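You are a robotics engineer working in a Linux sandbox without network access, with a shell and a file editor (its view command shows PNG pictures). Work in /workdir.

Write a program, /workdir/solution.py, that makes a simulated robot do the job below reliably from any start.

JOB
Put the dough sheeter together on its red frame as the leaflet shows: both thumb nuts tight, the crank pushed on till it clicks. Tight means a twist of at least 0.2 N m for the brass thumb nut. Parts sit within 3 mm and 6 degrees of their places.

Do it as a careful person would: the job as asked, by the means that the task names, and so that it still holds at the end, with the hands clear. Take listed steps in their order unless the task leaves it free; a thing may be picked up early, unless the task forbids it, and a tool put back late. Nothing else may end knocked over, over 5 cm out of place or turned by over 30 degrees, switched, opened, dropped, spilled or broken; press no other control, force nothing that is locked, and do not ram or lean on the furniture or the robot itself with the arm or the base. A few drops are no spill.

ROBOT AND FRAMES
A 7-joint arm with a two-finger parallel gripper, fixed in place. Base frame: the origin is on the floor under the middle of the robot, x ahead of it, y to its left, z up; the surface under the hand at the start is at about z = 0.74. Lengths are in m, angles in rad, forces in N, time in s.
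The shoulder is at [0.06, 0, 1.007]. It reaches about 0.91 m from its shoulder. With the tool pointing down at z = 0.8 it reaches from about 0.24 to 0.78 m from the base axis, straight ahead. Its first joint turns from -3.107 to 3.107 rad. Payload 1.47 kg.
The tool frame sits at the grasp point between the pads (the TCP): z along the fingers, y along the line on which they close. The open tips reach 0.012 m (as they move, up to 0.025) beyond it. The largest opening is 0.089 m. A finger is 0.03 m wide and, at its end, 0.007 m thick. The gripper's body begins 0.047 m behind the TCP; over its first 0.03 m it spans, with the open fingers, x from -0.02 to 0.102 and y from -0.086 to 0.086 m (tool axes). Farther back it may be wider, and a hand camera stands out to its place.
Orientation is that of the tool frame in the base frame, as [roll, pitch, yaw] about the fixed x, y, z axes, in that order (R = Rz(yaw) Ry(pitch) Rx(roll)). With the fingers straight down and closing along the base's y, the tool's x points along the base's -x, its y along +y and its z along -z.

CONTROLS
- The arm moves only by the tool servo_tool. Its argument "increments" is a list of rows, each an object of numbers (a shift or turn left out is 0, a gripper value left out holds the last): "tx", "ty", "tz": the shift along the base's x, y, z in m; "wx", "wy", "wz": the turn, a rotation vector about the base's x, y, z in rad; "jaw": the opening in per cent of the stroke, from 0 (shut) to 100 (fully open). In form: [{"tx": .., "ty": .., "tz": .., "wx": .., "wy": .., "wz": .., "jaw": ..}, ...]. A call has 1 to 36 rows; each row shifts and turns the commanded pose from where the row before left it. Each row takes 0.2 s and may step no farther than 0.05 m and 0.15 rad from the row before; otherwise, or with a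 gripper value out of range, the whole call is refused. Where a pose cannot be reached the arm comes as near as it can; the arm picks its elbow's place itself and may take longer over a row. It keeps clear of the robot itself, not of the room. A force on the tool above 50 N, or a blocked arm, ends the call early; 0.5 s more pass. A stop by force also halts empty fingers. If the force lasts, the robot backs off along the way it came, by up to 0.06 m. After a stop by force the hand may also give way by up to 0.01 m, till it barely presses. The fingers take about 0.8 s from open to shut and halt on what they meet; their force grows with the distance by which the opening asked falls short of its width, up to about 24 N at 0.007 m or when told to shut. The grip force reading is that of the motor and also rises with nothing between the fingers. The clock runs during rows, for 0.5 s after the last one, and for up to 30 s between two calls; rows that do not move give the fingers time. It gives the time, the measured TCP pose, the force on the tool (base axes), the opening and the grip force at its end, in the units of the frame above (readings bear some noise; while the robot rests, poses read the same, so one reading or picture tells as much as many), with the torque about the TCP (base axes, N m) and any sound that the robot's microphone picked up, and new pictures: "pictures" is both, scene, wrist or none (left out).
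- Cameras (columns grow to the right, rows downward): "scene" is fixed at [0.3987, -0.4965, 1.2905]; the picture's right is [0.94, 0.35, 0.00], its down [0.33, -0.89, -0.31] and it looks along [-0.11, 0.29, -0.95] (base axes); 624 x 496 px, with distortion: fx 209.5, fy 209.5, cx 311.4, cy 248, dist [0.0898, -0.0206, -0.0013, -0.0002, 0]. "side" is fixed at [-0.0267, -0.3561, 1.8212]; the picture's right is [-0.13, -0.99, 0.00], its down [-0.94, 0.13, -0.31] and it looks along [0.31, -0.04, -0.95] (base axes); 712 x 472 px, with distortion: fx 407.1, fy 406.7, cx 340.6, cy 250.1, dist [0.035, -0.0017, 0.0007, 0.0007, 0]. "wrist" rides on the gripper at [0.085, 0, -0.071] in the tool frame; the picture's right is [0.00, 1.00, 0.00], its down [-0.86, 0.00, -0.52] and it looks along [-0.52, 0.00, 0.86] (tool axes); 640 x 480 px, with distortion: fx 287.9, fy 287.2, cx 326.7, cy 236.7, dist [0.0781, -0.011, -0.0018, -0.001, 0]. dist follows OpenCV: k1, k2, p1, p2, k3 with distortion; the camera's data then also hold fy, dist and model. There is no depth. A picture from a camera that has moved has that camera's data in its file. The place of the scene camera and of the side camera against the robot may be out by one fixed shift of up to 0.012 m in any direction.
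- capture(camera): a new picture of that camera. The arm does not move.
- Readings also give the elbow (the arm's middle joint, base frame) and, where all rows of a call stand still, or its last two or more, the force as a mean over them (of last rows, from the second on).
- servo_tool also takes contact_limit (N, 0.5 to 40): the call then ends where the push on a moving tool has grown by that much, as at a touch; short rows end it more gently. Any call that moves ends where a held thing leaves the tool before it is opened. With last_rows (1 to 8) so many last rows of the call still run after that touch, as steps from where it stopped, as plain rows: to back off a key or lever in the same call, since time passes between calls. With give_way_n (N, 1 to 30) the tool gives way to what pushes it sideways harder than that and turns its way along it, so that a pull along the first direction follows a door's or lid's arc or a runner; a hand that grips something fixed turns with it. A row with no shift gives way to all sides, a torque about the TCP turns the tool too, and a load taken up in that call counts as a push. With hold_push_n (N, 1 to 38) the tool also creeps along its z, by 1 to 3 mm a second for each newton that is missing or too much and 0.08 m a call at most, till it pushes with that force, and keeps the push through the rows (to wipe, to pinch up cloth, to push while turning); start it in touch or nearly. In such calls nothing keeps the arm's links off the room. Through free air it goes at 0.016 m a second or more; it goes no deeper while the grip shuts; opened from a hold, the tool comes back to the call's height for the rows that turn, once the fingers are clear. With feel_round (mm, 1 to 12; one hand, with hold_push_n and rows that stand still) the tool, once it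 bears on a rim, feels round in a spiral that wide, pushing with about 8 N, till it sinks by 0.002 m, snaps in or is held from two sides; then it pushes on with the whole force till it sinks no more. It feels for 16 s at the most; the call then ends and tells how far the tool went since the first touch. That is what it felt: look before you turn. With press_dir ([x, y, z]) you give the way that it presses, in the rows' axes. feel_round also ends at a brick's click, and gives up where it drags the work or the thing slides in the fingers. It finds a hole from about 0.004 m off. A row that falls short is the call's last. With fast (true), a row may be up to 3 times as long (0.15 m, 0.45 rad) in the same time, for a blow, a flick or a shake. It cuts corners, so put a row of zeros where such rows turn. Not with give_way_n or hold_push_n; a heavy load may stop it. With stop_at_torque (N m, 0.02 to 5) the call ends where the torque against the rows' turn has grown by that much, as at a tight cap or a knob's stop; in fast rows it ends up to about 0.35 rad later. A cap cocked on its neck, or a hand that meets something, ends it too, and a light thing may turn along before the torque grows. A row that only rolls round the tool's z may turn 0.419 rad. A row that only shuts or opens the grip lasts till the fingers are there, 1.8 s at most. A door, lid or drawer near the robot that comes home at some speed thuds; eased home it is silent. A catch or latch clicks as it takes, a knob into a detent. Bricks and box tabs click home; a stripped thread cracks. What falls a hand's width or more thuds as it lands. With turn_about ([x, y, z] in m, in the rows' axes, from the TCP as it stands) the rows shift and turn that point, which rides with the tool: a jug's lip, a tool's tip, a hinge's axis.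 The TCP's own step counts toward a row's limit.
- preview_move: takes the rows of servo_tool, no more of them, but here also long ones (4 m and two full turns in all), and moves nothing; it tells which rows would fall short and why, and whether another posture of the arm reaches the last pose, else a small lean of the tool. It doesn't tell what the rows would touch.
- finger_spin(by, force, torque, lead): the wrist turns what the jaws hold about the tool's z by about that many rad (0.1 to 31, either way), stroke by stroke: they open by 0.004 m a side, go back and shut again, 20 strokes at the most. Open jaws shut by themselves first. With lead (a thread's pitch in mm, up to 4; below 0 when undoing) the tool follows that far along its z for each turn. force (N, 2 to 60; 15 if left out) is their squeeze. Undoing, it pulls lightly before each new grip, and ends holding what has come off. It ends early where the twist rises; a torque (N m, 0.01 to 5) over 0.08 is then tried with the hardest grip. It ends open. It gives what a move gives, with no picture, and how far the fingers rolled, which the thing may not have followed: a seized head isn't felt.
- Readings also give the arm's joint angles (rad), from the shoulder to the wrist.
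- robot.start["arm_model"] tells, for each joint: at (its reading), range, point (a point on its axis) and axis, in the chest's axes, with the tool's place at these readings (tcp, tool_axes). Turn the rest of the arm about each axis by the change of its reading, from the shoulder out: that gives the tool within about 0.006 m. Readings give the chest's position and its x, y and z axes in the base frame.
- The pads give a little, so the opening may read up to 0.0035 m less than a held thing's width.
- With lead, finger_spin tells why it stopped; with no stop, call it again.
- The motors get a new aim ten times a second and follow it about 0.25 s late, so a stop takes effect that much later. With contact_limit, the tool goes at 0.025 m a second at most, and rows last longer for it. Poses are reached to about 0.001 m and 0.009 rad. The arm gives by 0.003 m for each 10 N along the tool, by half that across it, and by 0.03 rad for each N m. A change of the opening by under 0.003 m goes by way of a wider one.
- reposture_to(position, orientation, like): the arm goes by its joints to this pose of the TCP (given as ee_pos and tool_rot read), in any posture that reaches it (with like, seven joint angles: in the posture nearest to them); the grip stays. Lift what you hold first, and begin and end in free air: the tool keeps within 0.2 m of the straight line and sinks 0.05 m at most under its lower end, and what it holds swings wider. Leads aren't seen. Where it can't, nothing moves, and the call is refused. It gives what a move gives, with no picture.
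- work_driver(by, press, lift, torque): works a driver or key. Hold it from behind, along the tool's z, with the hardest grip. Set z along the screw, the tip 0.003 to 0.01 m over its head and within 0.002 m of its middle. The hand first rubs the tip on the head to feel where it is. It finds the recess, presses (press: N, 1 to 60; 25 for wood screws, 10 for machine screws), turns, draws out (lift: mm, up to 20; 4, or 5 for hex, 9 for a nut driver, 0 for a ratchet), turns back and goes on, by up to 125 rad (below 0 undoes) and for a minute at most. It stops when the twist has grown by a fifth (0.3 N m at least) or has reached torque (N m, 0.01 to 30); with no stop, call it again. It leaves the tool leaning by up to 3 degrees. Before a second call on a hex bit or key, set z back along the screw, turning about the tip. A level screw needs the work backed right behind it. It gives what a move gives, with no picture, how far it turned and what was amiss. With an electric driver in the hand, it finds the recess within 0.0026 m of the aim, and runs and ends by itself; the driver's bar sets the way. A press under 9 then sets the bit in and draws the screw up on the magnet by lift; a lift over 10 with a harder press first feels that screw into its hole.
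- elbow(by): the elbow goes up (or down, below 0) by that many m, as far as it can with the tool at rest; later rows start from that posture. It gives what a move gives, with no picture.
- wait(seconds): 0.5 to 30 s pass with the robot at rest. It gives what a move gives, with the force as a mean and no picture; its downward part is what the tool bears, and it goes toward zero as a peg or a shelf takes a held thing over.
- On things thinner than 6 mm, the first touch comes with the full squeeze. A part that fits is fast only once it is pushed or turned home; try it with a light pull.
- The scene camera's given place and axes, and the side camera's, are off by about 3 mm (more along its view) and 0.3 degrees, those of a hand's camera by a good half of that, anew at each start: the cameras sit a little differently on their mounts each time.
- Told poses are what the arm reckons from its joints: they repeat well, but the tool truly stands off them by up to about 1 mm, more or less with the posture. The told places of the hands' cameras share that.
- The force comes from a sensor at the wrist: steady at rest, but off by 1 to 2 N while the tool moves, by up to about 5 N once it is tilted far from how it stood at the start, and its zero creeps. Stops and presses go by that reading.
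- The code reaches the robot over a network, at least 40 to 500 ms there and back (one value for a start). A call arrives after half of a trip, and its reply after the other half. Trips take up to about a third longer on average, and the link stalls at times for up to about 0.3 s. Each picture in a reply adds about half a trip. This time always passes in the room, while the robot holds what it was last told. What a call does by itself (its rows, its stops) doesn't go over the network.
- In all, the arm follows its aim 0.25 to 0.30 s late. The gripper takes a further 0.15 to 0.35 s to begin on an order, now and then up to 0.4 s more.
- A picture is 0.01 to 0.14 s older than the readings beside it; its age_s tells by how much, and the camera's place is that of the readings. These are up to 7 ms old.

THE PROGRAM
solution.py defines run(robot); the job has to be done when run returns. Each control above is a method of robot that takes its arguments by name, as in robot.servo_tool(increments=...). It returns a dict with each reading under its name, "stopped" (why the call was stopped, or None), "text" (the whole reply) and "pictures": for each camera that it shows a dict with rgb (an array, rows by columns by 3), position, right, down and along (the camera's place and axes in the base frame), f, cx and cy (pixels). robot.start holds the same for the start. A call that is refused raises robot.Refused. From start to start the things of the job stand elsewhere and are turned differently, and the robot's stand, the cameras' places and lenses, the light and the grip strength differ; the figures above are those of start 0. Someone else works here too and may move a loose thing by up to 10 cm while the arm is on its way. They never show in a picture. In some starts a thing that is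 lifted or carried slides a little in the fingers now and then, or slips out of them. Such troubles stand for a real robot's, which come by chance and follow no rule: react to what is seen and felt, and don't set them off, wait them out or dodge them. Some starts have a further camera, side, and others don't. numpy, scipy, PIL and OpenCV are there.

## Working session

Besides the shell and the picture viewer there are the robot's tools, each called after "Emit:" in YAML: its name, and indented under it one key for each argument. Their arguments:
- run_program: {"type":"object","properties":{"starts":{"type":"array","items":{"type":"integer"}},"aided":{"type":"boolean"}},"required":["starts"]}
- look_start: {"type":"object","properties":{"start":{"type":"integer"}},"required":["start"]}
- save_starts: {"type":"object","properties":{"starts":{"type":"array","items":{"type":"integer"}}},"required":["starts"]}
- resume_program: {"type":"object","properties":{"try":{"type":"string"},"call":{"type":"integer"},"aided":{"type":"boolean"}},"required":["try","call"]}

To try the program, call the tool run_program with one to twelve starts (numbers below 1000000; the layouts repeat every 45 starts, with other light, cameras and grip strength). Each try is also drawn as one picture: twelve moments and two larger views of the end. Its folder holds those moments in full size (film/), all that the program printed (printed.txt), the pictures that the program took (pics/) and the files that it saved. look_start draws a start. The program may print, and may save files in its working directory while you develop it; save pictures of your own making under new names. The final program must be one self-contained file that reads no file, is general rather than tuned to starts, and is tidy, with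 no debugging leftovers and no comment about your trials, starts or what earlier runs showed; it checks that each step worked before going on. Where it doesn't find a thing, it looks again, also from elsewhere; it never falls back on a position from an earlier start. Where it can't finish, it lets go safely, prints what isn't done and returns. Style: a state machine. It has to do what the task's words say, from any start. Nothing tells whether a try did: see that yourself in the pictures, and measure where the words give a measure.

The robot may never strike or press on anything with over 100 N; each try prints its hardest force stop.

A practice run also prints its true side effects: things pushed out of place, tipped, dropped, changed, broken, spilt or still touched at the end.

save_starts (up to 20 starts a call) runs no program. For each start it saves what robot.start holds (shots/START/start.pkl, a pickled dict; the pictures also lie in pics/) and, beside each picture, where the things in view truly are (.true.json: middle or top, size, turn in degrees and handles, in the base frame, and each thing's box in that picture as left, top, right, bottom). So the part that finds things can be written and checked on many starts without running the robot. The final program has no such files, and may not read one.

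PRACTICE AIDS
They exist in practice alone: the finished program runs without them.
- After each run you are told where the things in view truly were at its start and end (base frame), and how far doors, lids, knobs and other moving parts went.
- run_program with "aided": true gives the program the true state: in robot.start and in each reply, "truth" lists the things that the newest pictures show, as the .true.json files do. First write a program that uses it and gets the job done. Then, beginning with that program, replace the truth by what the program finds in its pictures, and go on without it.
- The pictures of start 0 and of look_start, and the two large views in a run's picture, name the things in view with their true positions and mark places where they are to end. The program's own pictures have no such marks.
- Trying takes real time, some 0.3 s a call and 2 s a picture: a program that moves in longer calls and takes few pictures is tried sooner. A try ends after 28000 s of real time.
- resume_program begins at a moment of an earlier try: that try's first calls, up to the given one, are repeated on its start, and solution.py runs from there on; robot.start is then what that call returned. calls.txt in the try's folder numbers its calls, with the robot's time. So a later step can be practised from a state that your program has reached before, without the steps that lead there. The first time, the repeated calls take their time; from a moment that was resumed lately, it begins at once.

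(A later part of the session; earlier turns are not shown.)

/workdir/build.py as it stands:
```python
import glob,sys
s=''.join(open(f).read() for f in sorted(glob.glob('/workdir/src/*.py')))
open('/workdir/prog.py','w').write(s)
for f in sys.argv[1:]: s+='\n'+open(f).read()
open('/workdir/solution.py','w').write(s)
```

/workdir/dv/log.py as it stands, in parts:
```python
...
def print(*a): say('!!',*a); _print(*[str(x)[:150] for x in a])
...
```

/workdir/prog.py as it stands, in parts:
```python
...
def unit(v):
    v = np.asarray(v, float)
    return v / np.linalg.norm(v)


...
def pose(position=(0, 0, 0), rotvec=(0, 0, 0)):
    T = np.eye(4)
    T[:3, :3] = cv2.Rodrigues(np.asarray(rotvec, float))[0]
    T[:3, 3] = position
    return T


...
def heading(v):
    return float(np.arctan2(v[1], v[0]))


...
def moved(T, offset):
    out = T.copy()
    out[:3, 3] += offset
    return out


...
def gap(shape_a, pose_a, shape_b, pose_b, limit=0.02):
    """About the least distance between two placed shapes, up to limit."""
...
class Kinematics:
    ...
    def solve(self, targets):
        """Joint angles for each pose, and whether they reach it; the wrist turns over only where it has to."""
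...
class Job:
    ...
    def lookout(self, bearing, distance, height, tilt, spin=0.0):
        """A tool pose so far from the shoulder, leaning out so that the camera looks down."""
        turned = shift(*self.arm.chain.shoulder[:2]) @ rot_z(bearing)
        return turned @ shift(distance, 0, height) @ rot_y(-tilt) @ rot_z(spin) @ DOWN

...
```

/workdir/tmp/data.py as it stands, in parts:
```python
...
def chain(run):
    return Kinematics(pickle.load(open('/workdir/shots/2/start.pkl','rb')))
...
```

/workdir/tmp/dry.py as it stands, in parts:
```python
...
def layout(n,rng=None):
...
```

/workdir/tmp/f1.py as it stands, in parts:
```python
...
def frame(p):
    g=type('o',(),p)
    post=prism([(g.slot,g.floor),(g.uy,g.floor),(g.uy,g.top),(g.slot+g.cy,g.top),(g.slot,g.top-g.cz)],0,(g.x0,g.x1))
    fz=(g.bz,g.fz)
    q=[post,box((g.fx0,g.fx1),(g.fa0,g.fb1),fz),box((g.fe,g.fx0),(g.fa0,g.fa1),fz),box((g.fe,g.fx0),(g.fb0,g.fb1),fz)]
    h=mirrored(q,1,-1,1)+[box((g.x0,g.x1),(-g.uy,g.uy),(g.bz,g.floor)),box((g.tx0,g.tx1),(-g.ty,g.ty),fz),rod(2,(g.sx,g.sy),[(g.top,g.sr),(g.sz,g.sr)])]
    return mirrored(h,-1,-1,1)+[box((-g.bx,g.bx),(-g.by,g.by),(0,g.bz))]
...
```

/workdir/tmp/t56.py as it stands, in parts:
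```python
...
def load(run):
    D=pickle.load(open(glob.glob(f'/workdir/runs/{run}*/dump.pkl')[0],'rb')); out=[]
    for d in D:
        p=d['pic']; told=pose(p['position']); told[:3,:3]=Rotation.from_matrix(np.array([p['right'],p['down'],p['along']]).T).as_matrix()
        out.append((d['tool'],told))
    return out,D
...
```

```bash
cd /workdir; python3 build.py; cd tmp; export OMP_NUM_THREADS=1; cat > d29.py <<'E'
from dry import *
job=layout(29); ch=job.arm.chain; pl=job.planner
print(job.arm.robot.start['arm_model']['range'])
print(job.frame.pose[:3,3], heading(job.frame.pose[:3,0]))
# reach table: max radial distance for tilt and z
for lim in (0.72,0.6,0.5):
    ch.limits[3,0]=lim
    print('lim',lim)
    for z in (0.80,0.82,0.85,0.88,0.91,0.94,0.97):
        row=[]
        for tilt in (0,0.05,0.1,0.15,0.2,0.3,0.4,0.6):
            ds=np.arange(0.6,0.95,0.002)
            ok=ch.solve([job.lookout(0,d,z,tilt) for d in ds])[1]
            row.append(ds[ok].max() if ok.any() else 0)
        print(z,np.round(row,3))
ch.limits[3,0]=0.72
for st in job.steps:
    for seat in st.seats:
        G=job.frame.pose@seat
        print(st.kind.name,np.round(G[:3,3],3),round(np.hypot(*(G[:2,3]-[0.06,0])),3))
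E
python3 d29.py
```

```text
[[-3.05433, 3.05433], [-2.02458, 2.05949], [-3.05433, 3.05433], [-0.05236, 3.15905], [-3.05433, 3.05433], [-1.65806, 3.10669], [-3.05433, 3.05433]]
[0.71 0.01 0.74] -3.12413936106985
lim 0.72
0.8 [0.72 0.73 0.74 0.75 0.76 0.79 0.81 0.84]
0.82 [0.71 0.73 0.74 0.75 0.76 0.79 0.81 0.84]
0.85 [0.71 0.72 0.74 0.75 0.76 0.78 0.81 0.84]
0.88 [0.7  0.72 0.73 0.74 0.76 0.78 0.8  0.84]
0.91 [0.7  0.71 0.72 0.74 0.75 0.78 0.8  0.84]
0.94 [0.69 0.7  0.72 0.73 0.74 0.77 0.79 0.84]
0.97 [0.68 0.69 0.71 0.72 0.74 0.76 0.79 0.83]
lim 0.6
0.8 [0.72 0.73 0.74 0.76 0.77 0.79 0.81 0.85]
0.82 [0.72 0.73 0.74 0.76 0.77 0.79 0.81 0.85]
0.85 [0.72 0.73 0.74 0.75 0.77 0.79 0.81 0.85]
0.88 [0.71 0.72 0.74 0.75 0.76 0.79 0.81 0.85]
0.91 [0.7  0.72 0.73 0.74 0.76 0.78 0.8  0.84]
0.94 [0.7  0.71 0.72 0.74 0.75 0.77 0.8  0.84]
0.97 [0.69 0.7  0.71 0.73 0.74 0.77 0.79 0.84]
lim 0.5
0.8 [0.72 0.73 0.75 0.76 0.77 0.79 0.81 0.85]
0.82 [0.72 0.73 0.75 0.76 0.77 0.79 0.81 0.85]
0.85 [0.72 0.73 0.74 0.76 0.77 0.79 0.81 0.85]
0.88 [0.71 0.73 0.74 0.75 0.76 0.79 0.81 0.85]
0.91 [0.71 0.72 0.73 0.75 0.76 0.78 0.81 0.85]
0.94 [0.7  0.71 0.72 0.74 0.75 0.78 0.8  0.84]
0.97 [0.69 0.7  0.72 0.73 0.74 0.77 0.79 0.84]
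crumb tray [0.71 0.01 0.75] 0.649
white block [0.63 0.01 0.78] 0.569
white block [0.79 0.01 0.78] 0.729
long drive roller [0.71 0.01 0.8 ] 0.649
blue block [0.63 0.01 0.8 ] 0.569
blue block [0.79 0.01 0.8 ] 0.729
short roller [0.71 0.01 0.83] 0.649
white block [0.63 0.01 0.85] 0.569
white block [0.79 0.01 0.85] 0.729
feed table [ 0.71 -0.04  0.75] 0.651
feed table [0.71 0.06 0.75] 0.651
top bridge [0.71 0.01 0.86] 0.649
thumb nut [0.63 0.03 0.86] 0.569
thumb nut [ 0.79 -0.01  0.86] 0.729
crank [0.61 0.01 0.8 ] 0.549
```

```bash
cd /workdir; ls runs/046_start29 runs/046_start27 | head -120; python3 - <<'E'
import json,glob
for n in range(45):
    fs=glob.glob(f'/workdir/shots/{n}/pics/*.true.json')
    if fs:
        for f in fs:
            d=json.load(open(f))
            L=d if isinstance(d,list) else d.get('things',d)
            fr=[t for t in L if 'frame' in json.dumps(t)[:60]]
            if fr: print(n,json.dumps(fr[0])[:200]); break
E
```

```text
runs/046_start27:
calls.txt
dump.pkl
film
film.png
log.txt
pics
printed.txt
solution.py
st_107.pkl
st_118.pkl
st_127.pkl
st_133.pkl
st_142.pkl
st_148.pkl
st_162.pkl
st_172.pkl
st_184.pkl
st_187.pkl
st_197.pkl
st_203.pkl
st_209.pkl
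st_221.pkl
st_230.pkl
st_236.pkl
st_245.pkl
st_252.pkl
st_263.pkl
st_270.pkl
st_273.pkl
st_282.pkl
st_288.pkl
st_29.pkl
st_297.pkl
st_318.pkl
st_328.pkl
st_347.pkl
st_355.pkl
st_369.pkl
st_38.pkl
st_387.pkl
st_405.pkl
st_423.pkl
st_45.pkl
st_54.pkl
st_63.pkl
st_72.pkl
st_83.pkl
st_92.pkl
st_98.pkl
v_003_survey.jpg
v_005_survey.jpg
v_007_survey.jpg
v_009_survey.jpg
v_011_survey.jpg
v_013_survey.jpg
v_015_survey.jpg
v_017_survey.jpg
v_019_survey.jpg
v_021_survey.jpg
v_023_survey.jpg
v_025_survey.jpg
v_026_survey.jpg
v_029_survey.jpg
v_031_approach.jpg
v_035_carry.jpg
v_037_align.jpg
v_045_check.jpg
v_047_approach.jpg
v_051_carry.jpg
v_053_align.jpg
v_063_check.jpg
v_065_approach.jpg
v_069_carry.jpg
v_071_align.jpg
v_083_check.jpg
v_085_approach.jpg
v_089_carry.jpg
v_091_align.jpg
v_098_check.jpg
v_100_approach.jpg
v_104_carry.jpg
v_106_align.jpg
v_118_check.jpg
v_120_approach.jpg
v_124_carry.jpg
v_126_align.jpg
v_133_check.jpg
v_135_approach.jpg
v_139_carry.jpg
v_141_align.jpg
v_148_check.jpg
v_150_approach.jpg
v_154_carry.jpg
v_158_find.jpg
v_159_find.jpg
v_162_find.jpg
v_165_approach.jpg
v_169_carry.jpg
v_171_align.jpg
v_183_check.jpg
v_186_approach.jpg
v_190_approach.jpg
v_194_carry.jpg
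v_196_align.jpg
v_203_check.jpg
v_205_approach.jpg
v_207_find.jpg
v_208_find.jpg
v_209_find.jpg
v_211_approach.jpg
v_215_carry.jpg
v_216_set_down.jpg
v_223_approach.jpg
v_227_carry.jpg
v_229_align.jpg
v_236_check.jpg
v_238_approach.jpg
v_242_carry.jpg
v_244_align.jpg
0 {"name": "sheeter frame", "centre": [0.467, -0.375, 0.81], "size": [0.22, 0.176, 0.14], "yaw": -147.0, "tilt": 0, "foot_top_z": [0.74, 0.88], "box": [-23, -26, 283, 282]}
1 {"name": "sheeter frame", "centre": [0.558, -0.05, 0.81], "size": [0.22, 0.176, 0.14], "yaw": -90.0, "tilt": 0, "foot_top_z": [0.74, 0.88], "box": [255, 181, 400, 299]}
2 {"name": "sheeter frame", "centre": [0.487, -0.024, 0.81], "size": [0.22, 0.176, 0.14], "yaw": -84.0, "tilt": 0, "foot_top_z": [0.74, 0.88], "box": [397, 84, 668, 263]}
3 {"name": "sheeter frame", "centre": [0.586, 0.013, 0.81], "size": [0.22, 0.176, 0.14], "yaw": 21.0, "tilt": 0, "foot_top_z": [0.74, 0.88], "box": [472, 256, 626, 420]}
6 {"name": "sheeter frame", "centre": [0.575, 0.045, 0.81], "size": [0.22, 0.176, 0.14], "yaw": -180.0, "tilt": 0, "foot_top_z": [0.74, 0.88], "box": [375, 185, 528, 366]}
7 {"name": "sheeter frame", "centre": [0.538, -0.022, 0.81], "size": [0.22, 0.176, 0.14], "yaw": -12.0, "tilt": 0, "foot_top_z": [0.74, 0.88], "box": [192, 156, 312, 319]}
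8 {"name": "sheeter frame", "centre": [0.597, 0.16, 0.81], "size": [0.22, 0.176, 0.14], "yaw": 90.0, "tilt": 0, "foot_top_z": [0.74, 0.88], "box": [554, 203, 665, 334]}
9 {"name": "sheeter frame", "centre": [0.487, 0.082, 0.81], "size": [0.22, 0.176, 0.14], "yaw": 155.0, "tilt": 0, "foot_top_z": [0.74, 0.88], "box": [436, 182, 666, 363]}
10 {"name": "sheeter frame", "centre": [0.674, -0.016, 0.81], "size": [0.22, 0.176, 0.14], "yaw": 95.0, "tilt": 0, "foot_top_z": [0.74, 0.88], "box": [402, 241, 569, 361]}
11 {"name": "sheeter frame", "centre": [0.588, 0.03, 0.81], "size": [0.22, 0.176, 0.14], "yaw": 176.0, "tilt": 0, "foot_top_z": [0.74, 0.88], "box": [310, 188, 437, 355]}
12 {"name": "sheeter frame", "centre": [0.604, -0.081, 0.81], "size": [0.22, 0.176, 0.14], "yaw": -79.0, "tilt": 0, "foot_top_z": [0.74, 0.88], "box": [34, 204, 243, 337]}
13 {"name": "sheeter frame", "centre": [0.636, 0.144, 0.81], "size": [0.22, 0.176, 0.14], "yaw": -90.0, "tilt": 0, "foot_top_z": [0.74, 0.88], "box": [501, 229, 666, 365]}
14 {"name": "sheeter frame", "centre": [0.584, -0.076, 0.81], "size": [0.22, 0.176, 0.14], "yaw": -106.0, "tilt": 0, "foot_top_z": [0.74, 0.88], "box": [-15, 143, 247, 305]}
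15 {"name": "sheeter frame", "centre": [0.546, 0.021, 0.81], "size": [0.22, 0.176, 0.14], "yaw": -109.0, "tilt": 0, "foot_top_z": [0.74, 0.88], "box": [383, 142, 619, 330]}
16 {"name": "sheeter frame", "centre": [0.539, -0.051, 0.81], "size": [0.22, 0.176, 0.14], "yaw": -89.0, "tilt": 0, "foot_top_z": [0.74, 0.88], "box": [342, 141, 578, 308]}
17 {"name": "sheeter frame", "centre": [0.431, -0.338, 0.81], "size": [0.22, 0.176, 0.14], "yaw": -54.0, "tilt": 0, "foot_top_z": [0.74, 0.88], "box": [277, 194, 433, 343]}
18 {"name": "sheeter frame", "centre": [0.555, -0.001, 0.81], "size": [0.22, 0.176, 0.14], "yaw": -5.0, "tilt": 0, "foot_top_z": [0.74, 0.88], "box": [475, 253, 640, 400]}
19 {"name": "sheeter frame", "centre": [0.591, 0.031, 0.81], "size": [0.22, 0.176, 0.14], "yaw": -92.0, "tilt": 0, "foot_top_z": [0.74, 0.88], "box": [498, 279, 668, 400]}
20 {"name": "sheeter frame", "centre": [0.492, 0.13, 0.81], "size": [0.22, 0.176, 0.14], "yaw": 94.0, "tilt": 0, "foot_top_z": [0.74, 0.88], "box": [561, 113, 667, 251]}
21 {"name": "sheeter frame", "centre": [0.593, -0.052, 0.81], "size": [0.22, 0.176, 0.14], "yaw": -85.0, "tilt": 0, "foot_top_z": [0.74, 0.88], "box": [417, 358, 571, 481]}
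22 {"name": "sheeter frame", "centre": [0.508, 0.0, 0.81], "size": [0.22, 0.176, 0.14], "yaw": -90.0, "tilt": 0, "foot_top_z": [0.74, 0.88], "box": [350, 121, 608, 293]}
23 {"name": "sheeter frame", "centre": [0.596, 0.079, 0.81], "size": [0.22, 0.176, 0.14], "yaw": -97.0, "tilt": 0, "foot_top_z": [0.74, 0.88], "box": [332, 172, 539, 340]}
24 {"name": "sheeter frame", "centre": [0.443, 0.516, 0.81], "size": [0.22, 0.176, 0.14], "yaw": 36.0, "tilt": 0, "foot_top_z": [0.74, 0.88], "box": [482, 1, 673, 243]}
25 {"name": "sheeter frame", "centre": [0.638, 0.137, 0.81], "size": [0.22, 0.176, 0.14], "yaw": 93.0, "tilt": 0, "foot_top_z": [0.74, 0.88], "box": [481, 235, 666, 364]}
26 {"name": "sheeter frame", "centre": [0.475, 0.388, 0.81], "size": [0.22, 0.176, 0.14], "yaw": 44.0, "tilt": 0, "foot_top_z": [0.74, 0.88]}
27 {"name": "sheeter frame", "centre": [0.467, -0.022, 0.81], "size": [0.22, 0.176, 0.14], "yaw": -176.0, "tilt": 0, "foot_top_z": [0.74, 0.88], "box": [471, 148, 666, 346]}
28 {"name": "sheeter frame", "centre": [0.501, 0.035, 0.81], "size": [0.22, 0.176, 0.14], "yaw": -87.0, "tilt": 0, "foot_top_z": [0.74, 0.88], "box": [504, 234, 667, 374]}
29 {"name": "sheeter frame", "centre": [0.709, 0.009, 0.81], "size": [0.22, 0.176, 0.14], "yaw": -179.0, "tilt": 0, "foot_top_z": [0.74, 0.88], "box": [292, 247, 395, 388]}
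30 {"name": "sheeter frame", "centre": [0.691, 0.155, 0.81], "size": [0.22, 0.176, 0.14], "yaw": 12.0, "tilt": 0, "foot_top_z": [0.74, 0.88], "box": [270, 240, 396, 408]}
31 {"name": "sheeter frame", "centre": [0.6, -0.029, 0.81], "size": [0.22, 0.176, 0.14], "yaw": -12.0, "tilt": 0, "foot_top_z": [0.74, 0.88], "box": [223, 178, 354, 358]}
```

```bash
cd /workdir/tmp; export OMP_NUM_THREADS=1; cat > d30.py <<'E'
from dry import *
for n in [0,1,2,3]+list(range(6,32)):
    job=layout(n); f=job.frame; sh=job.arm.chain.shoulder
    u=unit((f.middle-sh)*[1,1,0]); ax=f.pose[:3,0]*np.sign(f.pose[:3,0]@u)
    out=[]
    for s in (-1,1):
        free=0.1;who=''
        for d in np.arange(0,0.1,0.005):
            hit=[t.kind.name for t in job.scene.things if t is not f and gap(f.shape,moved(f.pose,s*d*ax),t.shape,t.pose,0.01)<0.004]
            if hit: free=d;who=hit[0];break
        out.append((round(free,3),who))
    print(n,round(np.hypot(*(f.middle-sh)[:2]),3),'off radial',round(np.degrees(np.arccos(ax@u))),out)
E
python3 d30.py; grep -n "def match" -A32 ../src/e_scene.py; grep -n "def level_freedom" -A6 ../src/*.py; grep -n "def calibrate" -A30 ../src/d_vision.py
```

```text
0 0.553 off radial 76 [(np.float64(0.095), 'crumb tray'), (np.float64(0.09), 'leaflet')]
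1 0.501 off radial 84 [(0.1, ''), (np.float64(0.06), 'crank')]
2 0.428 off radial 81 [(np.float64(0.045), 'short roller'), (np.float64(0.035), 'thumb nut')]
3 0.526 off radial 20 [(np.float64(0.09), 'blue block'), (np.float64(0.03), 'leaflet')]
6 0.517 off radial 5 [(0.1, ''), (np.float64(0.025), 'leaflet')]
7 0.479 off radial 9 [(np.float64(0.04), 'feed table'), (np.float64(0.03), 'leaflet')]
8 0.56 off radial 73 [(np.float64(0.05), 'thumb nut'), (0.1, '')]
9 0.435 off radial 36 [(0.1, ''), (np.float64(0.08), 'leaflet')]
10 0.614 off radial 84 [(0.1, ''), (0.1, '')]
11 0.529 off radial 7 [(np.float64(0.075), 'crumb tray'), (0.1, '')]
12 0.55 off radial 71 [(0.1, ''), (np.float64(0.055), 'thumb nut')]
13 0.594 off radial 76 [(np.float64(0.03), 'white block'), (0.1, '')]
14 0.529 off radial 82 [(np.float64(0.09), 'top bridge'), (0.1, '')]
15 0.486 off radial 69 [(np.float64(0.095), 'top bridge'), (np.float64(0.07), 'long drive roller')]
16 0.482 off radial 83 [(np.float64(0.06), 'feed table'), (np.float64(0.02), 'thumb nut')]
17 0.502 off radial 12 [(np.float64(0.035), 'crank'), (np.float64(0.03), 'leaflet')]
18 0.495 off radial 5 [(np.float64(0.02), 'crumb tray'), (np.float64(0.055), 'leaflet')]
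19 0.532 off radial 85 [(np.float64(0.035), 'thumb nut'), (np.float64(0.085), 'long drive roller')]
20 0.451 off radial 77 [(np.float64(0.095), 'white block'), (np.float64(0.075), 'feed table')]
21 0.535 off radial 79 [(np.float64(0.09), 'long drive roller'), (np.float64(0.08), 'white block')]
22 0.448 off radial 90 [(np.float64(0.065), 'long drive roller'), (np.float64(0.06), 'white block')]
23 0.542 off radial 75 [(np.float64(0.07), 'thumb nut'), (np.float64(0.07), 'long drive roller')]
24 0.643 off radial 17 [(np.float64(0.045), 'feed table'), (np.float64(0.03), 'leaflet')]
25 0.594 off radial 80 [(0.1, ''), (0.1, '')]
26 0.568 off radial 1 [(np.float64(0.05), 'crumb tray'), (np.float64(0.03), 'leaflet')]
27 0.408 off radial 7 [(np.float64(0.075), 'thumb nut'), (np.float64(0.035), 'leaflet')]
28 0.442 off radial 88 [(np.float64(0.04), 'thumb nut'), (np.float64(0.09), 'roller rest')]
29 0.649 off radial 0 [(np.float64(0.06), 'blue block'), (np.float64(0.03), 'leaflet')]
30 0.65 off radial 2 [(0.1, ''), (np.float64(0.025), 'leaflet')]
31 0.541 off radial 9 [(np.float64(0.07), 'white block'), (np.float64(0.04), 'leaflet')]
133:    def match(self, kind, spot, views, lyings, span=None, yaws=None):
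134-        """The best (rating, pose) for a further thing of this kind round a spot of the table."""
135-        shape, middle = kind.shape, np.r_[spot[:2], TABLE_Z + 0.02]
136-        views = [view for view in views if view.covers(middle, shape.radius)]
137-        views = sorted(views, key=lambda view: np.linalg.norm(view.pixels(middle) - view.centre))[:3]
138-        step = float(np.clip(shape.radius / 25, 0.0015, 0.006))
139-        given = yaws is not None
140-        if not given:
141-            yaws = np.linspace(0, 2 * np.pi, 2 * round(np.pi * shape.radius / step / 1.7), endpoint=False)
142-        tints = [view.tint(kind.tint, self.chroma) for view in views]
143-        blockers = self.blockers(middle=middle)
144-        results = [(-np.inf, -1.0, np.eye(4))]
145-        for lying in lyings:
146-            grid = grid_of(span or 0.005 + 0.4 * shape.radius, step)
147-            for other, place in blockers:
148-                centres = grid + apply(shift(*spot[:2]) @ lying, shape.middle)
149-                grid = grid[other.depth(apply(inv(place), centres)) < 0]
150-            if not views or len(grid) == 0:
151-                continue
152-            starts = [shift(*spot[:2]) @ rot_z(yaw) @ lying for yaw in yaws if yaw <= kind.span_of_yaws(lying) or given]
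153-            for _, T in scan(shape, starts, views, grid, step, tints)[:3]:
154-                reach = max(2.0, step * views[0].focal[0] / np.linalg.norm(views[0].eye - middle))
155-                T = fit(shape, T, views, level_freedom(T), blockers, (reach, reach, 2, 1.5, 1.5))
156-                supports = [view.support(shape, T, blockers) for view in views]
157-                results.append((sum(s.rating * s.amount for s in supports), self.rating(kind, T, views, blockers), T))
158-        top = max(rating for _, rating, _ in results)
159-        return max((item for item in results if item[1] > top - 0.15), key=first)[1:]
160-
161-    def look_closely(self, part, view):
162-        """The best (rating, pose) for a known part in a close picture; a disturbed one may lie any way up."""
163-        kind, lyings = part.kind, [part.lying]
164-        if kind is WHITE and abs(part.pose[2, 2]) > 0.99:
165-            lyings.append(part.lying @ NOTCH_OVER)
../src/d_vision.py:227:def level_freedom(T):
../src/d_vision.py-228-    """Prior weights for a thing that can only slide and turn on a level surface."""
../src/d_vision.py-229-    return spread((0.01, 0.01, 1e-4), (1e-3, 1e-3, 0.3), moved(T, -T[:3, 3]))
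../src/d_vision.py-230-
../src/d_vision.py-231-
../src/d_vision.py-232-def fit(shape, start, views, prior, blockers=(), reaches=(3, 2, 2, 1.5, 1.5)):
../src/d_vision.py-233-    """The pose near start at which the shape's edges lie on those in the pictures."""
251:def calibrate(shape, start, views):
252-    """Fits the camera's offset on its mount together with one thing's pose; gives both."""
253-    views = [view for view in views if view.covers(apply(start, shape.middle), shape.radius)]
254-    starts = [start @ rot_z(yaw) for yaw in np.linspace(-0.016, 0.016, 5)]
255-    seen = [fit(shape, scan(shape, starts, [view], grid_of(0.009, 0.001), 0.001)[0][1], [view],
256-                spread(0.004, (0.004, 0.004, 0.05))) for view in views]
257-    T, error = start, np.eye(4)
258-    prior = np.zeros((12, 12))
259-    prior[:6, :6], prior[6:, 6:] = level_freedom(start), spread((0.002, 0.002, 0.005), 0.004)
260-    for reach in (2, 3, 3, 2, 2, 1.5, 1.5):
261-        H, g = prior.copy(), -prior @ np.r_[twist_of(inv(start) @ T), twist_of(error)]
262-        for view, place in zip(views, seen):
263-            view.pose = view.told @ error
264-            dH, dg = view.equations(shape, place, (), reach)
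265-            dg = dg + dH @ twist_of(inv(T) @ place)
266-            carry = -adjoint(inv(T) @ view.pose)
267-            slack = dH @ carry @ np.linalg.inv(carry.T @ dH @ carry + spread(0.0004, 0.001)) @ carry.T
268-            both = np.c_[np.eye(6), carry]
269-            H, g = H + both.T @ (dH - slack @ dH) @ both, g + both.T @ (dg - slack @ dg)
270-        step = np.linalg.solve(H, g)
271-        T, error = T @ pose(step[:3], step[3:6]), error @ pose(step[6:9], step[9:])
272-        seen = [T] * len(views)
273-    return T, error
274-
275-
276-def grid_of(span, step, axes=((1, 0, 0), (0, 1, 0))):
277-    """Offsets that fill a disc in the plane of two axes."""
278-    line = np.arange(-round(span / step), round(span / step) + 1) * step
279-    return np.array([(a, b) for a in line for b in line if np.hypot(a, b) <= span + step / 2]) @ np.array(axes)
280-
281-
```

```bash
cd /workdir; cat runs/046_start29/log.txt | cut -c1-200 | head -40; cat runs/046_start29/calls.txt | sed -n 26,48p | cut -c1-160; cat res.py; cat dv/log.py; sed -n 1,75p src/e_scene.py
```

```text
== survey crumb tray cpu0 MB98
   #1 t0.8 servo1  [ 404.8  -20.7 1102.1] F [ 0.1  0.3 -0.1] M [-0.05  0.02  0.  ] w88.8 q357 [0.82 0.6  2.44] el 1.22  
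   #2 t4.4 repos0  [ 241.  -498.4 1099.9] F [0.2 0.2 0.1] M [-0.03  0.02 -0.02] w88.8 q357 [ 0.05  0.02 -0.01] el 1.3  
   #3 t5.5 servo2  [ 242.  -497.6 1100. ] F [-0.1  0.3  0.1] M [-0.04 -0.02  0.  ] w88.8 q357 [ 0.06  0.01 -0.01] el 1.31 PIC 
   #4 t7.7 repos0  [ 452.7 -355.5 1100.6] F [ 0.   0.2 -0.1] M [-0.03 -0.02 -0.01] w88.8 q357 [ 0.01  0.01 -0.01] el 1.3  
   #5 t9.6 servo2  [ 455.3 -353.5 1099.3] F [-0.2  0.1  0.1] M [ 0.   -0.03  0.01] w88.8 q357 [0.01 0.   0.  ] el 1.3 PIC 
   #6 t11.8 repos0  [ 573.7 -129.5 1100.2] F [-0.4 -0.1  0. ] M [ 0.01 -0.05  0.02] w88.8 q357 [ 0.01  0.   -0.  ] el 1.31  
   #7 t13.6 servo2  [ 575.3 -126.6 1100.1] F [-0.4  0.   0.2] M [-0.01 -0.05  0.  ] w88.8 q357 [0.01 0.   0.01] el 1.31 PIC 
   #8 t15.1 repos0  [ 573.8  129.7 1100.1] F [-0.2  0.2  0.4] M [-0.02 -0.01 -0.01] w88.8 q357 [ 0.01 -0.01  0.01] el 1.3  
   #9 t16.1 servo2  [ 574.6  126.8 1099.9] F [0.  0.1 0.1] M [-0.01  0.   -0.01] w88.8 q357 [ 0.    0.01 -0.01] el 1.3 PIC 
   #10 t18.4 repos0  [ 454.6  353.3 1099.8] F [ 0.  -0.1  0. ] M [0.01 0.01 0.01] w88.8 q357 [ 0.03  0.01 -0.01] el 1.3  
   #11 t20.2 servo2  [ 453.9  356.2 1099.8] F [-0.2  0.   0. ] M [-0.01 -0.02 -0.01] w88.8 q357 [ 0.04  0.01 -0.  ] el 1.31 PIC 
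   #12 t22.5 repos0  [ 242.8  498.2 1099.6] F [0.  0.  0.3] M [-0.02  0.   -0.01] w88.8 q357 [ 0.04  0.01 -0.01] el 1.3  
   #13 t24.3 servo2  [ 240.1  498.5 1101.1] F [ 0.  -0.1  0.1] M [ 0.01 -0.01  0.  ] w88.8 q357 [ 0.04  0.01 -0.01] el 1.3 PIC 
   #14 t25.7 repos0  [ 344.7  640.  1140.4] F [-0.3  0.1  0.3] M [-0.03 -0.02 -0.03] w88.8 q357 [ 0.04 -0.02  0.01] el 1.28  
   #15 t26.8 servo2  [ 344.9  639.5 1140. ] F [0.1 0.  0. ] M [-0.01  0.01  0.01] w88.8 q357 [ 0.04 -0.02  0.02] el 1.28 PIC 
   #16 t28.5 repos0  [ 647.7  379.8 1140.5] F [-0.2  0.   0.1] M [ 0.01  0.   -0.01] w88.8 q357 [ 0.02  0.   -0.01] el 1.28  
   #17 t29.5 servo2  [ 646.3  382.7 1139.4] F [0. 0. 0.] M [0. 0. 0.] w88.8 q357 [ 0.02 -0.01  0.  ] el 1.28 PIC 
   #18 t31.9 repos0  [ 760.9    2.  1139.2] F [-0.4  0.2  0.2] M [-0.03 -0.03 -0.03] w88.8 q357 [-0.01 -0.    0.01] el 1.28  
   #19 t33.7 servo2  [ 759.5   -1.7 1140.3] F [-0.2  0.2  0. ] M [-0.02 -0.02 -0.03] w88.8 q357 [-0.01  0.01 -0.01] el 1.28 PIC 
   #20 t36.0 repos0  [ 647.6 -379.3 1139.8] F [-0.4  0.2  0. ] M [-0.02 -0.05  0.01] w88.8 q357 [-0.03  0.01  0.  ] el 1.28  
   #21 t37.9 servo2  [ 646.8 -382.9 1139.5] F [-0.4  0.3 -0.1] M [-0.03 -0.05  0.  ] w88.8 q357 [-0.03  0.02 -0.01] el 1.28 PIC 
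   #22 t39.5 repos0  [ 344.2 -639.6 1140.4] F [-0.4  0.4  0.1] M [-0.03 -0.03  0.02] w88.8 q357 [-0.03  0.02 -0.01] el 1.28  
   #23 t40.6 servo2  [ 345.8 -639.4 1139.3] F [-0.3  0.3  0.1] M [-0.04 -0.04  0.02] w88.8 q357 [-0.04  0.01 -0.01] el 1.28 PIC 
   #24 t42.4 repos0  [ 298.  -439.4 1100.6] F [0.  0.1 0.4] M [0.01 0.   0.  ] w88.8 q357 [-0.03 -0.01  0.01] el 1.3  
   #25 t54.1 servo20  [679.9   7.5 949.5] F [-0.1  0.2  0.5] M [-0.03 -0.01  0.  ] w88.8 q357 [ 0.28 -0.14  1.98] el 1.23 PIC 
   #26 t58.3 servo17  [680.1   7.3 949.5] F [0.1 0.5 0.1] M [-0.08  0.02 -0.01] w88.8 q357 [ 0.59 -0.34  0.18] el 1.22 PIC 
   #27 t59.5 elbow0 {'by': 0.3} [680.    7.1 949.5] F [0.1 0.3 0.1] M [-0.04  0.01 -0.01] w88.8 q357 [ 0.47 -0.26  0.15] el 1.23  out of reach, approached as far as the arm can: row 1
   #28 t60.3 servo1  [680.    7.2 949.5] F [0.2 0.3 0.1] M [-0.04  0.03 -0.01] w88.8 q357 [ 0.47 -0.26  0.15] el 1.23 PIC 
   #29 t64.5 servo17  [679.8   7.3 949.5] F [0.1 0.4 0.1] M [-0.07  0.02  0.  ] w88.8 q357 [ 0.75 -0.44 -1.65] el 1.22 PIC 
   #30 t65.9 elbow0 {'by': 0.3} [679.7   7.6 949. ] F [0.2 0.5 0.2] M [-0.07  0.02  0.  ] w88.8 q357 [ 0.19 -0.1  -1.84] el 1.23  out of reach, approached as far as the arm can: row 1
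   #31 t66.8 servo1  [679.8   7.6 949. ] F [0.2 0.4 0.3] M [-0.07  0.03  0.  ] w88.8 q357 [ 0.19 -0.1  -1.84] el 1.23 PIC 
cam [ 0.45 -1.68 -0.04 -0.89 -0.98  0.65] frame57 leafl57 tin29 topbr61 crumb48 blueb54 blueb47 thumb67 thumb63 short54 short48 longd8 rolle32 feedt59 feedt56 crank57 white58 white54 white48 white46
== choose_crank_side crumb tray cpu83 MB481
   sides [ inf 7.96]
== choose crumb tray cpu84 MB481
   plan 2.5 grasp 1.3 pick 0.5 tilt 0 open 51 place 0.8 tilt 0
== approach crumb tray cpu84 MB481
   #32 t104.1 servo29  [ 517.  -240.5  845.1] F [0.1 0.2 0.2] M [-0.03  0.01  0.  ] w50.7 q357 [-0.46  0.2   0.93] el 1.27  
   #33 t105.2 servo2  [ 516.6 -241.1  815.2] F [-0.1  0.4  0.1] M [-0.06 -0.01  0.  ] w50.7 q357 [-0.43  0.24  0.91] el 1.26 PIC 
26 58.3 s servo_tool
27 59.5 s elbow
28 60.3 s servo_tool
29 64.5 s servo_tool
30 65.9 s elbow
31 66.8 s servo_tool
32 104.1 s servo_tool
33 105.2 s servo_tool
34 107.3 s servo_tool
35 109.1 s servo_tool
36 110.6 s servo_tool
37 112.6 s servo_tool
38 117.5 s servo_tool
39 124.9 s servo_tool
40 126.9 s servo_tool
41 130.4 s servo_tool
42 132.4 s servo_tool
43 133.7 s servo_tool
44 135.6 s servo_tool
45 137.4 s servo_tool
46 139.3 s servo_tool
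47 140.1 s servo_tool
48 148.0 s servo_tool
# res.py RUN CALL [STATE] [extra dev files]: builds solution.py that resumes from a saved state
import sys,pickle,base64,zlib,subprocess
run,call=sys.argv[1:3]; rest=sys.argv[3:]
state=[a for a in rest if not a.endswith('.py')]; files=[a for a in rest if a.endswith('.py')]
d=pickle.load(open(f'/workdir/runs/{run}/st_{call}.pkl','rb')); d['model']=pickle.load(open('/workdir/shots/0/start.pkl','rb'))['arm_model']
open('/workdir/tmp/frozen.py','w').write(f"import pickle,base64,zlib\nFROZEN=pickle.loads(zlib.decompress(base64.b64decode({base64.b64encode(zlib.compress(pickle.dumps(d)))!r})))\nCALL0={call}\nSTATE={state[0] if state else None!r}\n")
subprocess.run(['python3','/workdir/build.py','/workdir/tmp/frozen.py',*files,'/workdir/dv/log.py']); print(d['state'])
import pickle,time,traceback
np.set_printoptions(precision=2,suppress=True,linewidth=200)
LOG=open('log.txt','w')
def say(*a):
    _print(*[round(x,2) if isinstance(x,float) else (np.array(x) if isinstance(x,tuple) and x and isinstance(x[0],float) else x) for x in a],file=LOG,flush=True)
DUMP=[]; CALLS=[0]; SHOTS=[]
class Spy:
    def __init__(s,r): s.r=r; s.start=r.start; s.Refused=r.Refused
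    def __getattr__(s,n):
        def call(**k):
            r=getattr(s.r,n)(**k); CALLS[0]+=1
            rows=k.get('increments',[]); o={a:b for a,b in k.items() if a not in('increments','pictures','position','orientation','like')}
            if 'ee_pos' in r:
                extra=[l for l in r['text'].split('\n') if l.split(':')[0] not in ('t','ee_pos','tool_rot','wrist_force','mean force','ft_torque','gripper_width','finger_force','joint angles','elbow','chest position','chest axes',"joints allow a turn about the tool's z of")]
                say(f"   #{CALLS[0]} t{r['t']} {n[:5]}{len(rows)}",o or '',np.array(r['ee_pos'])*1000,'F',np.array(r['wrist_force']),'M',np.array(r['ft_torque']),f"w{r['gripper_width']*1000:.1f}",'q357',np.array(r['joint angles'])[2::2],'el',round(r['elbow'][2],2),'PIC' if r['pictures'] else '',' | '.join(extra).replace('the force on the tool changed by as much as was asked; the commanded pose now lies on the row\'s line, as far along as the tool got','TOUCH')[:400])
            return r
        return call
Job.note=lambda self,*a: say('  ',*a)
_view=Arm.view
def view(self):
    v=_view(self); v.call=CALLS[0]; SHOTS.append(v)
    DUMP.append(dict(call=v.call,pic=self.reply['pictures']['wrist'],tool=self.tool,opening=self.opening)); return v
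Arm.view=view
def draw(job,v,name):
    im=np.clip(v.image,0,255).astype(np.uint8)
    for t in job.scene.things:
        if t.kind in (LEAFLET,TIN) or v.covers(t.middle,t.shape.radius) or t is job.part:
            for p in v.outline(t.shape,t.pose,job.scene.blockers(t),500)[1]: im[int(p[1]+.5),int(p[0]+.5)]=(0,255,255) if t is job.part else (0,255,0)
    cv2.putText(im,name,(5,20),0,0.6,(255,255,0),2); cv2.imwrite(f'v_{name}.jpg',im[...,::-1],[1,92])
STOP=globals().get('STOP')
KINDS={k.name:k for k in (FRAME,LEAFLET,REST,TIN,TRAY,WHITE,BLUE,DRIVE,IDLER,FEED,BRIDGE,NUT,CRANK)}
def plain(x):
    if hasattr(x,'_fields'): return (type(x).__name__,[plain(y) for y in x])
    return x
def named(x):
    if isinstance(x,tuple): return globals()[x[0]](*[named(y) for y in x[1]])
    return x
def freeze(job,state):
    th=job.scene.things
    return dict(state=state and state.__name__,things=[(t.kind.name,t.pose,t.seat) for t in th],part=th.index(job.part) if job.part in th else None,chroma=job.scene.chroma,top=np.packbits(job.scene.top),bare=np.packbits(job.scene.bare),
        steps=[s.seats for s in job.steps],plan=plain(job.plan),place=plain(job.place),held=job.held,err=job.arm.camera_error,bias=job.arm.bias,chain=job.arm.chain.__dict__)
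def thaw(job,d):
    sc=job.scene=Scene.__new__(Scene); sc.log=[]; sc.things=[]; sc.chroma=d['chroma']; sc.top=np.unpackbits(d['top']).reshape(MAP_SIZE[::-1])
    sc.bare=np.unpackbits(d.get('bare',d['top'])).reshape(MAP_SIZE[::-1]); job.frame_seen=True
    for n,p,s in d['things']: sc.add(KINDS[n],p).seat=s
    job.arm.chain.__dict__.update(d['chain']); job.arm.bias=d.get('bias',np.eye(4))
    job.frame=sc.things[0]; job.planner=Planner(job.arm.chain,sc); job.part=sc.things[d['part']] if d['part'] is not None else None
    job.steps=job.steps[-len(d['steps']):]
    for s,seats in zip(job.steps,d['steps']): s.seats=seats
    job.plan,job.place,job.held,job.arm.camera_error=named(d['plan']),named(d['place']),d['held'],d['err']
    return getattr(job,globals().get('STATE') or d['state'])
_print=print
def print(*a): say('!!',*a); _print(*[str(x)[:150] for x in a])
def run(robot):
    if 'FROZEN' in globals() and 'arm_model' not in robot.start: robot.start['arm_model']=FROZEN['model']
    job=Job(Spy(robot)); state=thaw(job,FROZEN) if 'FROZEN' in globals() else job.survey; CALLS[0]=globals().get('CALL0',0); t0=time.process_time()
    try:
        while state:
            name=state.__name__
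            say(f'== {name} {job.step.kind.name if job.steps else ""} cpu{time.process_time()-t0:.0f} MB{__import__("resource").getrusage(0).ru_maxrss//1024}')
            state=job.advance(state) if hasattr(job,'advance') else state()
            if name=='survey':
                say('cam',twist_of(job.arm.camera_error)*1000,' '.join(f"{k.name.replace(' ','')[:5]}{r[0]*100:.0f}" for k,r in job.scene.log))
            if name in('choose','approach') and job.plan:
                p=job.plan; say(f'   plan {p.cost:.1f} grasp {p.grasp.cost:.1f} pick {p.pick.cost:.1f} tilt {np.degrees(tilt_of(p.pick.tool)):.0f} open {p.pick.opening*1000:.0f} place {p.place.cost:.1f} tilt {np.degrees(tilt_of(p.place.tool)):.0f}')
            if name in ('choose','align') and job.plan: pickle.dump(freeze(job,state),open(f'st_{CALLS[0]}.pkl','wb'))
            if SHOTS and job.scene:
                for v in (SHOTS if name in('survey','find','review') else SHOTS[-1:]): draw(job,v,f'{v.call:03d}_{name}')
                SHOTS.clear()
                DUMP[-1].update(state=name,err=job.arm.camera_error,things=[(t.kind.name,t.pose,t.seat,t is job.part) for t in job.scene.things],held=job.held,grasp=job.plan and tuple(job.plan.grasp))
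            if STOP and STOP(job,state) or job.setbacks>globals().get('SB',7): break
    except Exception:
        say(traceback.format_exc()); print(traceback.format_exc()[-100:])
        if SHOTS and job.scene: draw(job,SHOTS[-1],f'{SHOTS[-1].call:03d}_error')
    pickle.dump(DUMP,open('dump.pkl','wb'))
    print('left:',[(s.kind.name,len(s.seats)) for s in job.steps][:2])


# ---------------------------------------------------------------- the things on the table

STRAIGHT, ACROSS, HALF_TURN = np.eye(4), rot_z(np.pi / 2), rot_z(np.pi)
UPSIDE_DOWN, ON_SIDE, ON_END = rot_x(np.pi), rot_x(np.pi / 2), rot_y(np.pi / 2)
NOTCH_OVER = shift(z=0.02) @ UPSIDE_DOWN


class Kind:
    """What a sort of thing looks like, and how it lies: as laid out (usual), or after a fall (tumbled)."""

    def __init__(self, name, solids, tint, spacing=2.0, period=np.pi, turns=(STRAIGHT,), tumbles=(), raised=0.0):
        self.name, self.shape, self.tint, self.period = name, Shape(solids, spacing), tint, period
        self.usual = [shift(z=raised) @ self.lying(turn) for turn in turns]
        self.tumbled = [self.lying(turn) for turn in (*turns, *tumbles)]

    def lying(self, turn):
        """The pose, so turned, that lies on the table with its middle over the origin."""
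        corners = apply(turn, self.shape.corners)
        low, high = corners.min(axis=0), corners.max(axis=0)
        return shift(*(-(low + high)[:2] / 2), TABLE_Z - low[2]) @ turn

    def span_of_yaws(self, lying):
        """How far the thing, lying so, can be turned before it looks the same again."""
        return max(0.0, self.period - 0.01) if abs(lying[2, 2]) > 0.99 else 2 * np.pi

    def freedom(self, shifts, turns):
        """Prior weights for the thing lying anyhow; a roller's turn about its own axis does not show."""
        return spread(shifts, (0.001 if self in (DRIVE, IDLER) else turns, turns, turns))


FRAME = Kind("frame", frame_solids(), "red")
LEAFLET = Kind("leaflet", leaflet_solids(), "any", 5, 2 * np.pi)
REST = Kind("roller rest", rest_solids(), "brown")
TIN = Kind("tin", [rod(2, (0, 0), [(0, 90), (110, 90)], 48)], "green", 5, 0.0)
TRAY = Kind("crumb tray", tray_solids(), "yellow", tumbles=(UPSIDE_DOWN, ON_SIDE, ON_END))
WHITE = Kind("white block", block_solids(20, False), "any", 1, turns=(STRAIGHT, UPSIDE_DOWN), tumbles=(ON_SIDE, ON_END))
BLUE = Kind("blue block", block_solids(31.5, True), "blue", 1, tumbles=(ON_SIDE, ON_END))
DRIVE = Kind("long drive roller", roller_solids(True), "any", period=2 * np.pi, raised=0.0077)
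IDLER = Kind("short roller", roller_solids(False), "any", raised=0.0077)
FEED = Kind("feed table", table_solids(), "any", tumbles=(UPSIDE_DOWN, ON_SIDE, ON_END))
BRIDGE = Kind("top bridge", bridge_solids(), "red", tumbles=(UPSIDE_DOWN, rot_x(2.4)))
NUT = Kind("thumb nut", nut_solids(), "yellow", 1, 0.0, tumbles=(UPSIDE_DOWN, ON_SIDE, rot_x(1.0)))
CRANK = Kind("crank", crank_solids(), "any", 1.5, 2 * np.pi, tumbles=(ON_SIDE, inv(ON_SIDE), ON_END))
DRIVE_END = Shape([rod(0, (0, 0), [(90, 5), (99.6, 5)], 24), roller_solids(True)[-1]], 1)


class Thing:
    """A thing's pose in the base frame and, once it is fitted, its seat on the frame."""

    def __init__(self, kind, place):
        self.kind, self.shape, self.pose = kind, kind.shape, place
        self.seat, self.disturbed = None, False

    @property
    def middle(self):
        return apply(self.pose, self.shape.middle)

    @property
    def lying(self):
        """The pose, brought with its middle over the origin."""
        return shift(*-self.middle[:2]) @ self.pose


class Scene:
    """What is known to stand where, and the search for it in pictures."""

    def __init__(self, views):
        self.things, self.log = [], []
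        self.chroma = np.median(np.vstack([v.chroma[(blur(v.steepness, 3) < 4) & v.clear][::20] for v in views]), axis=0)
        self.top, self.bare = np.zeros((2, *MAP_SIZE[::-1]), np.uint8)
        self.map_table(views)

    def merged(self, views, images, z):
```

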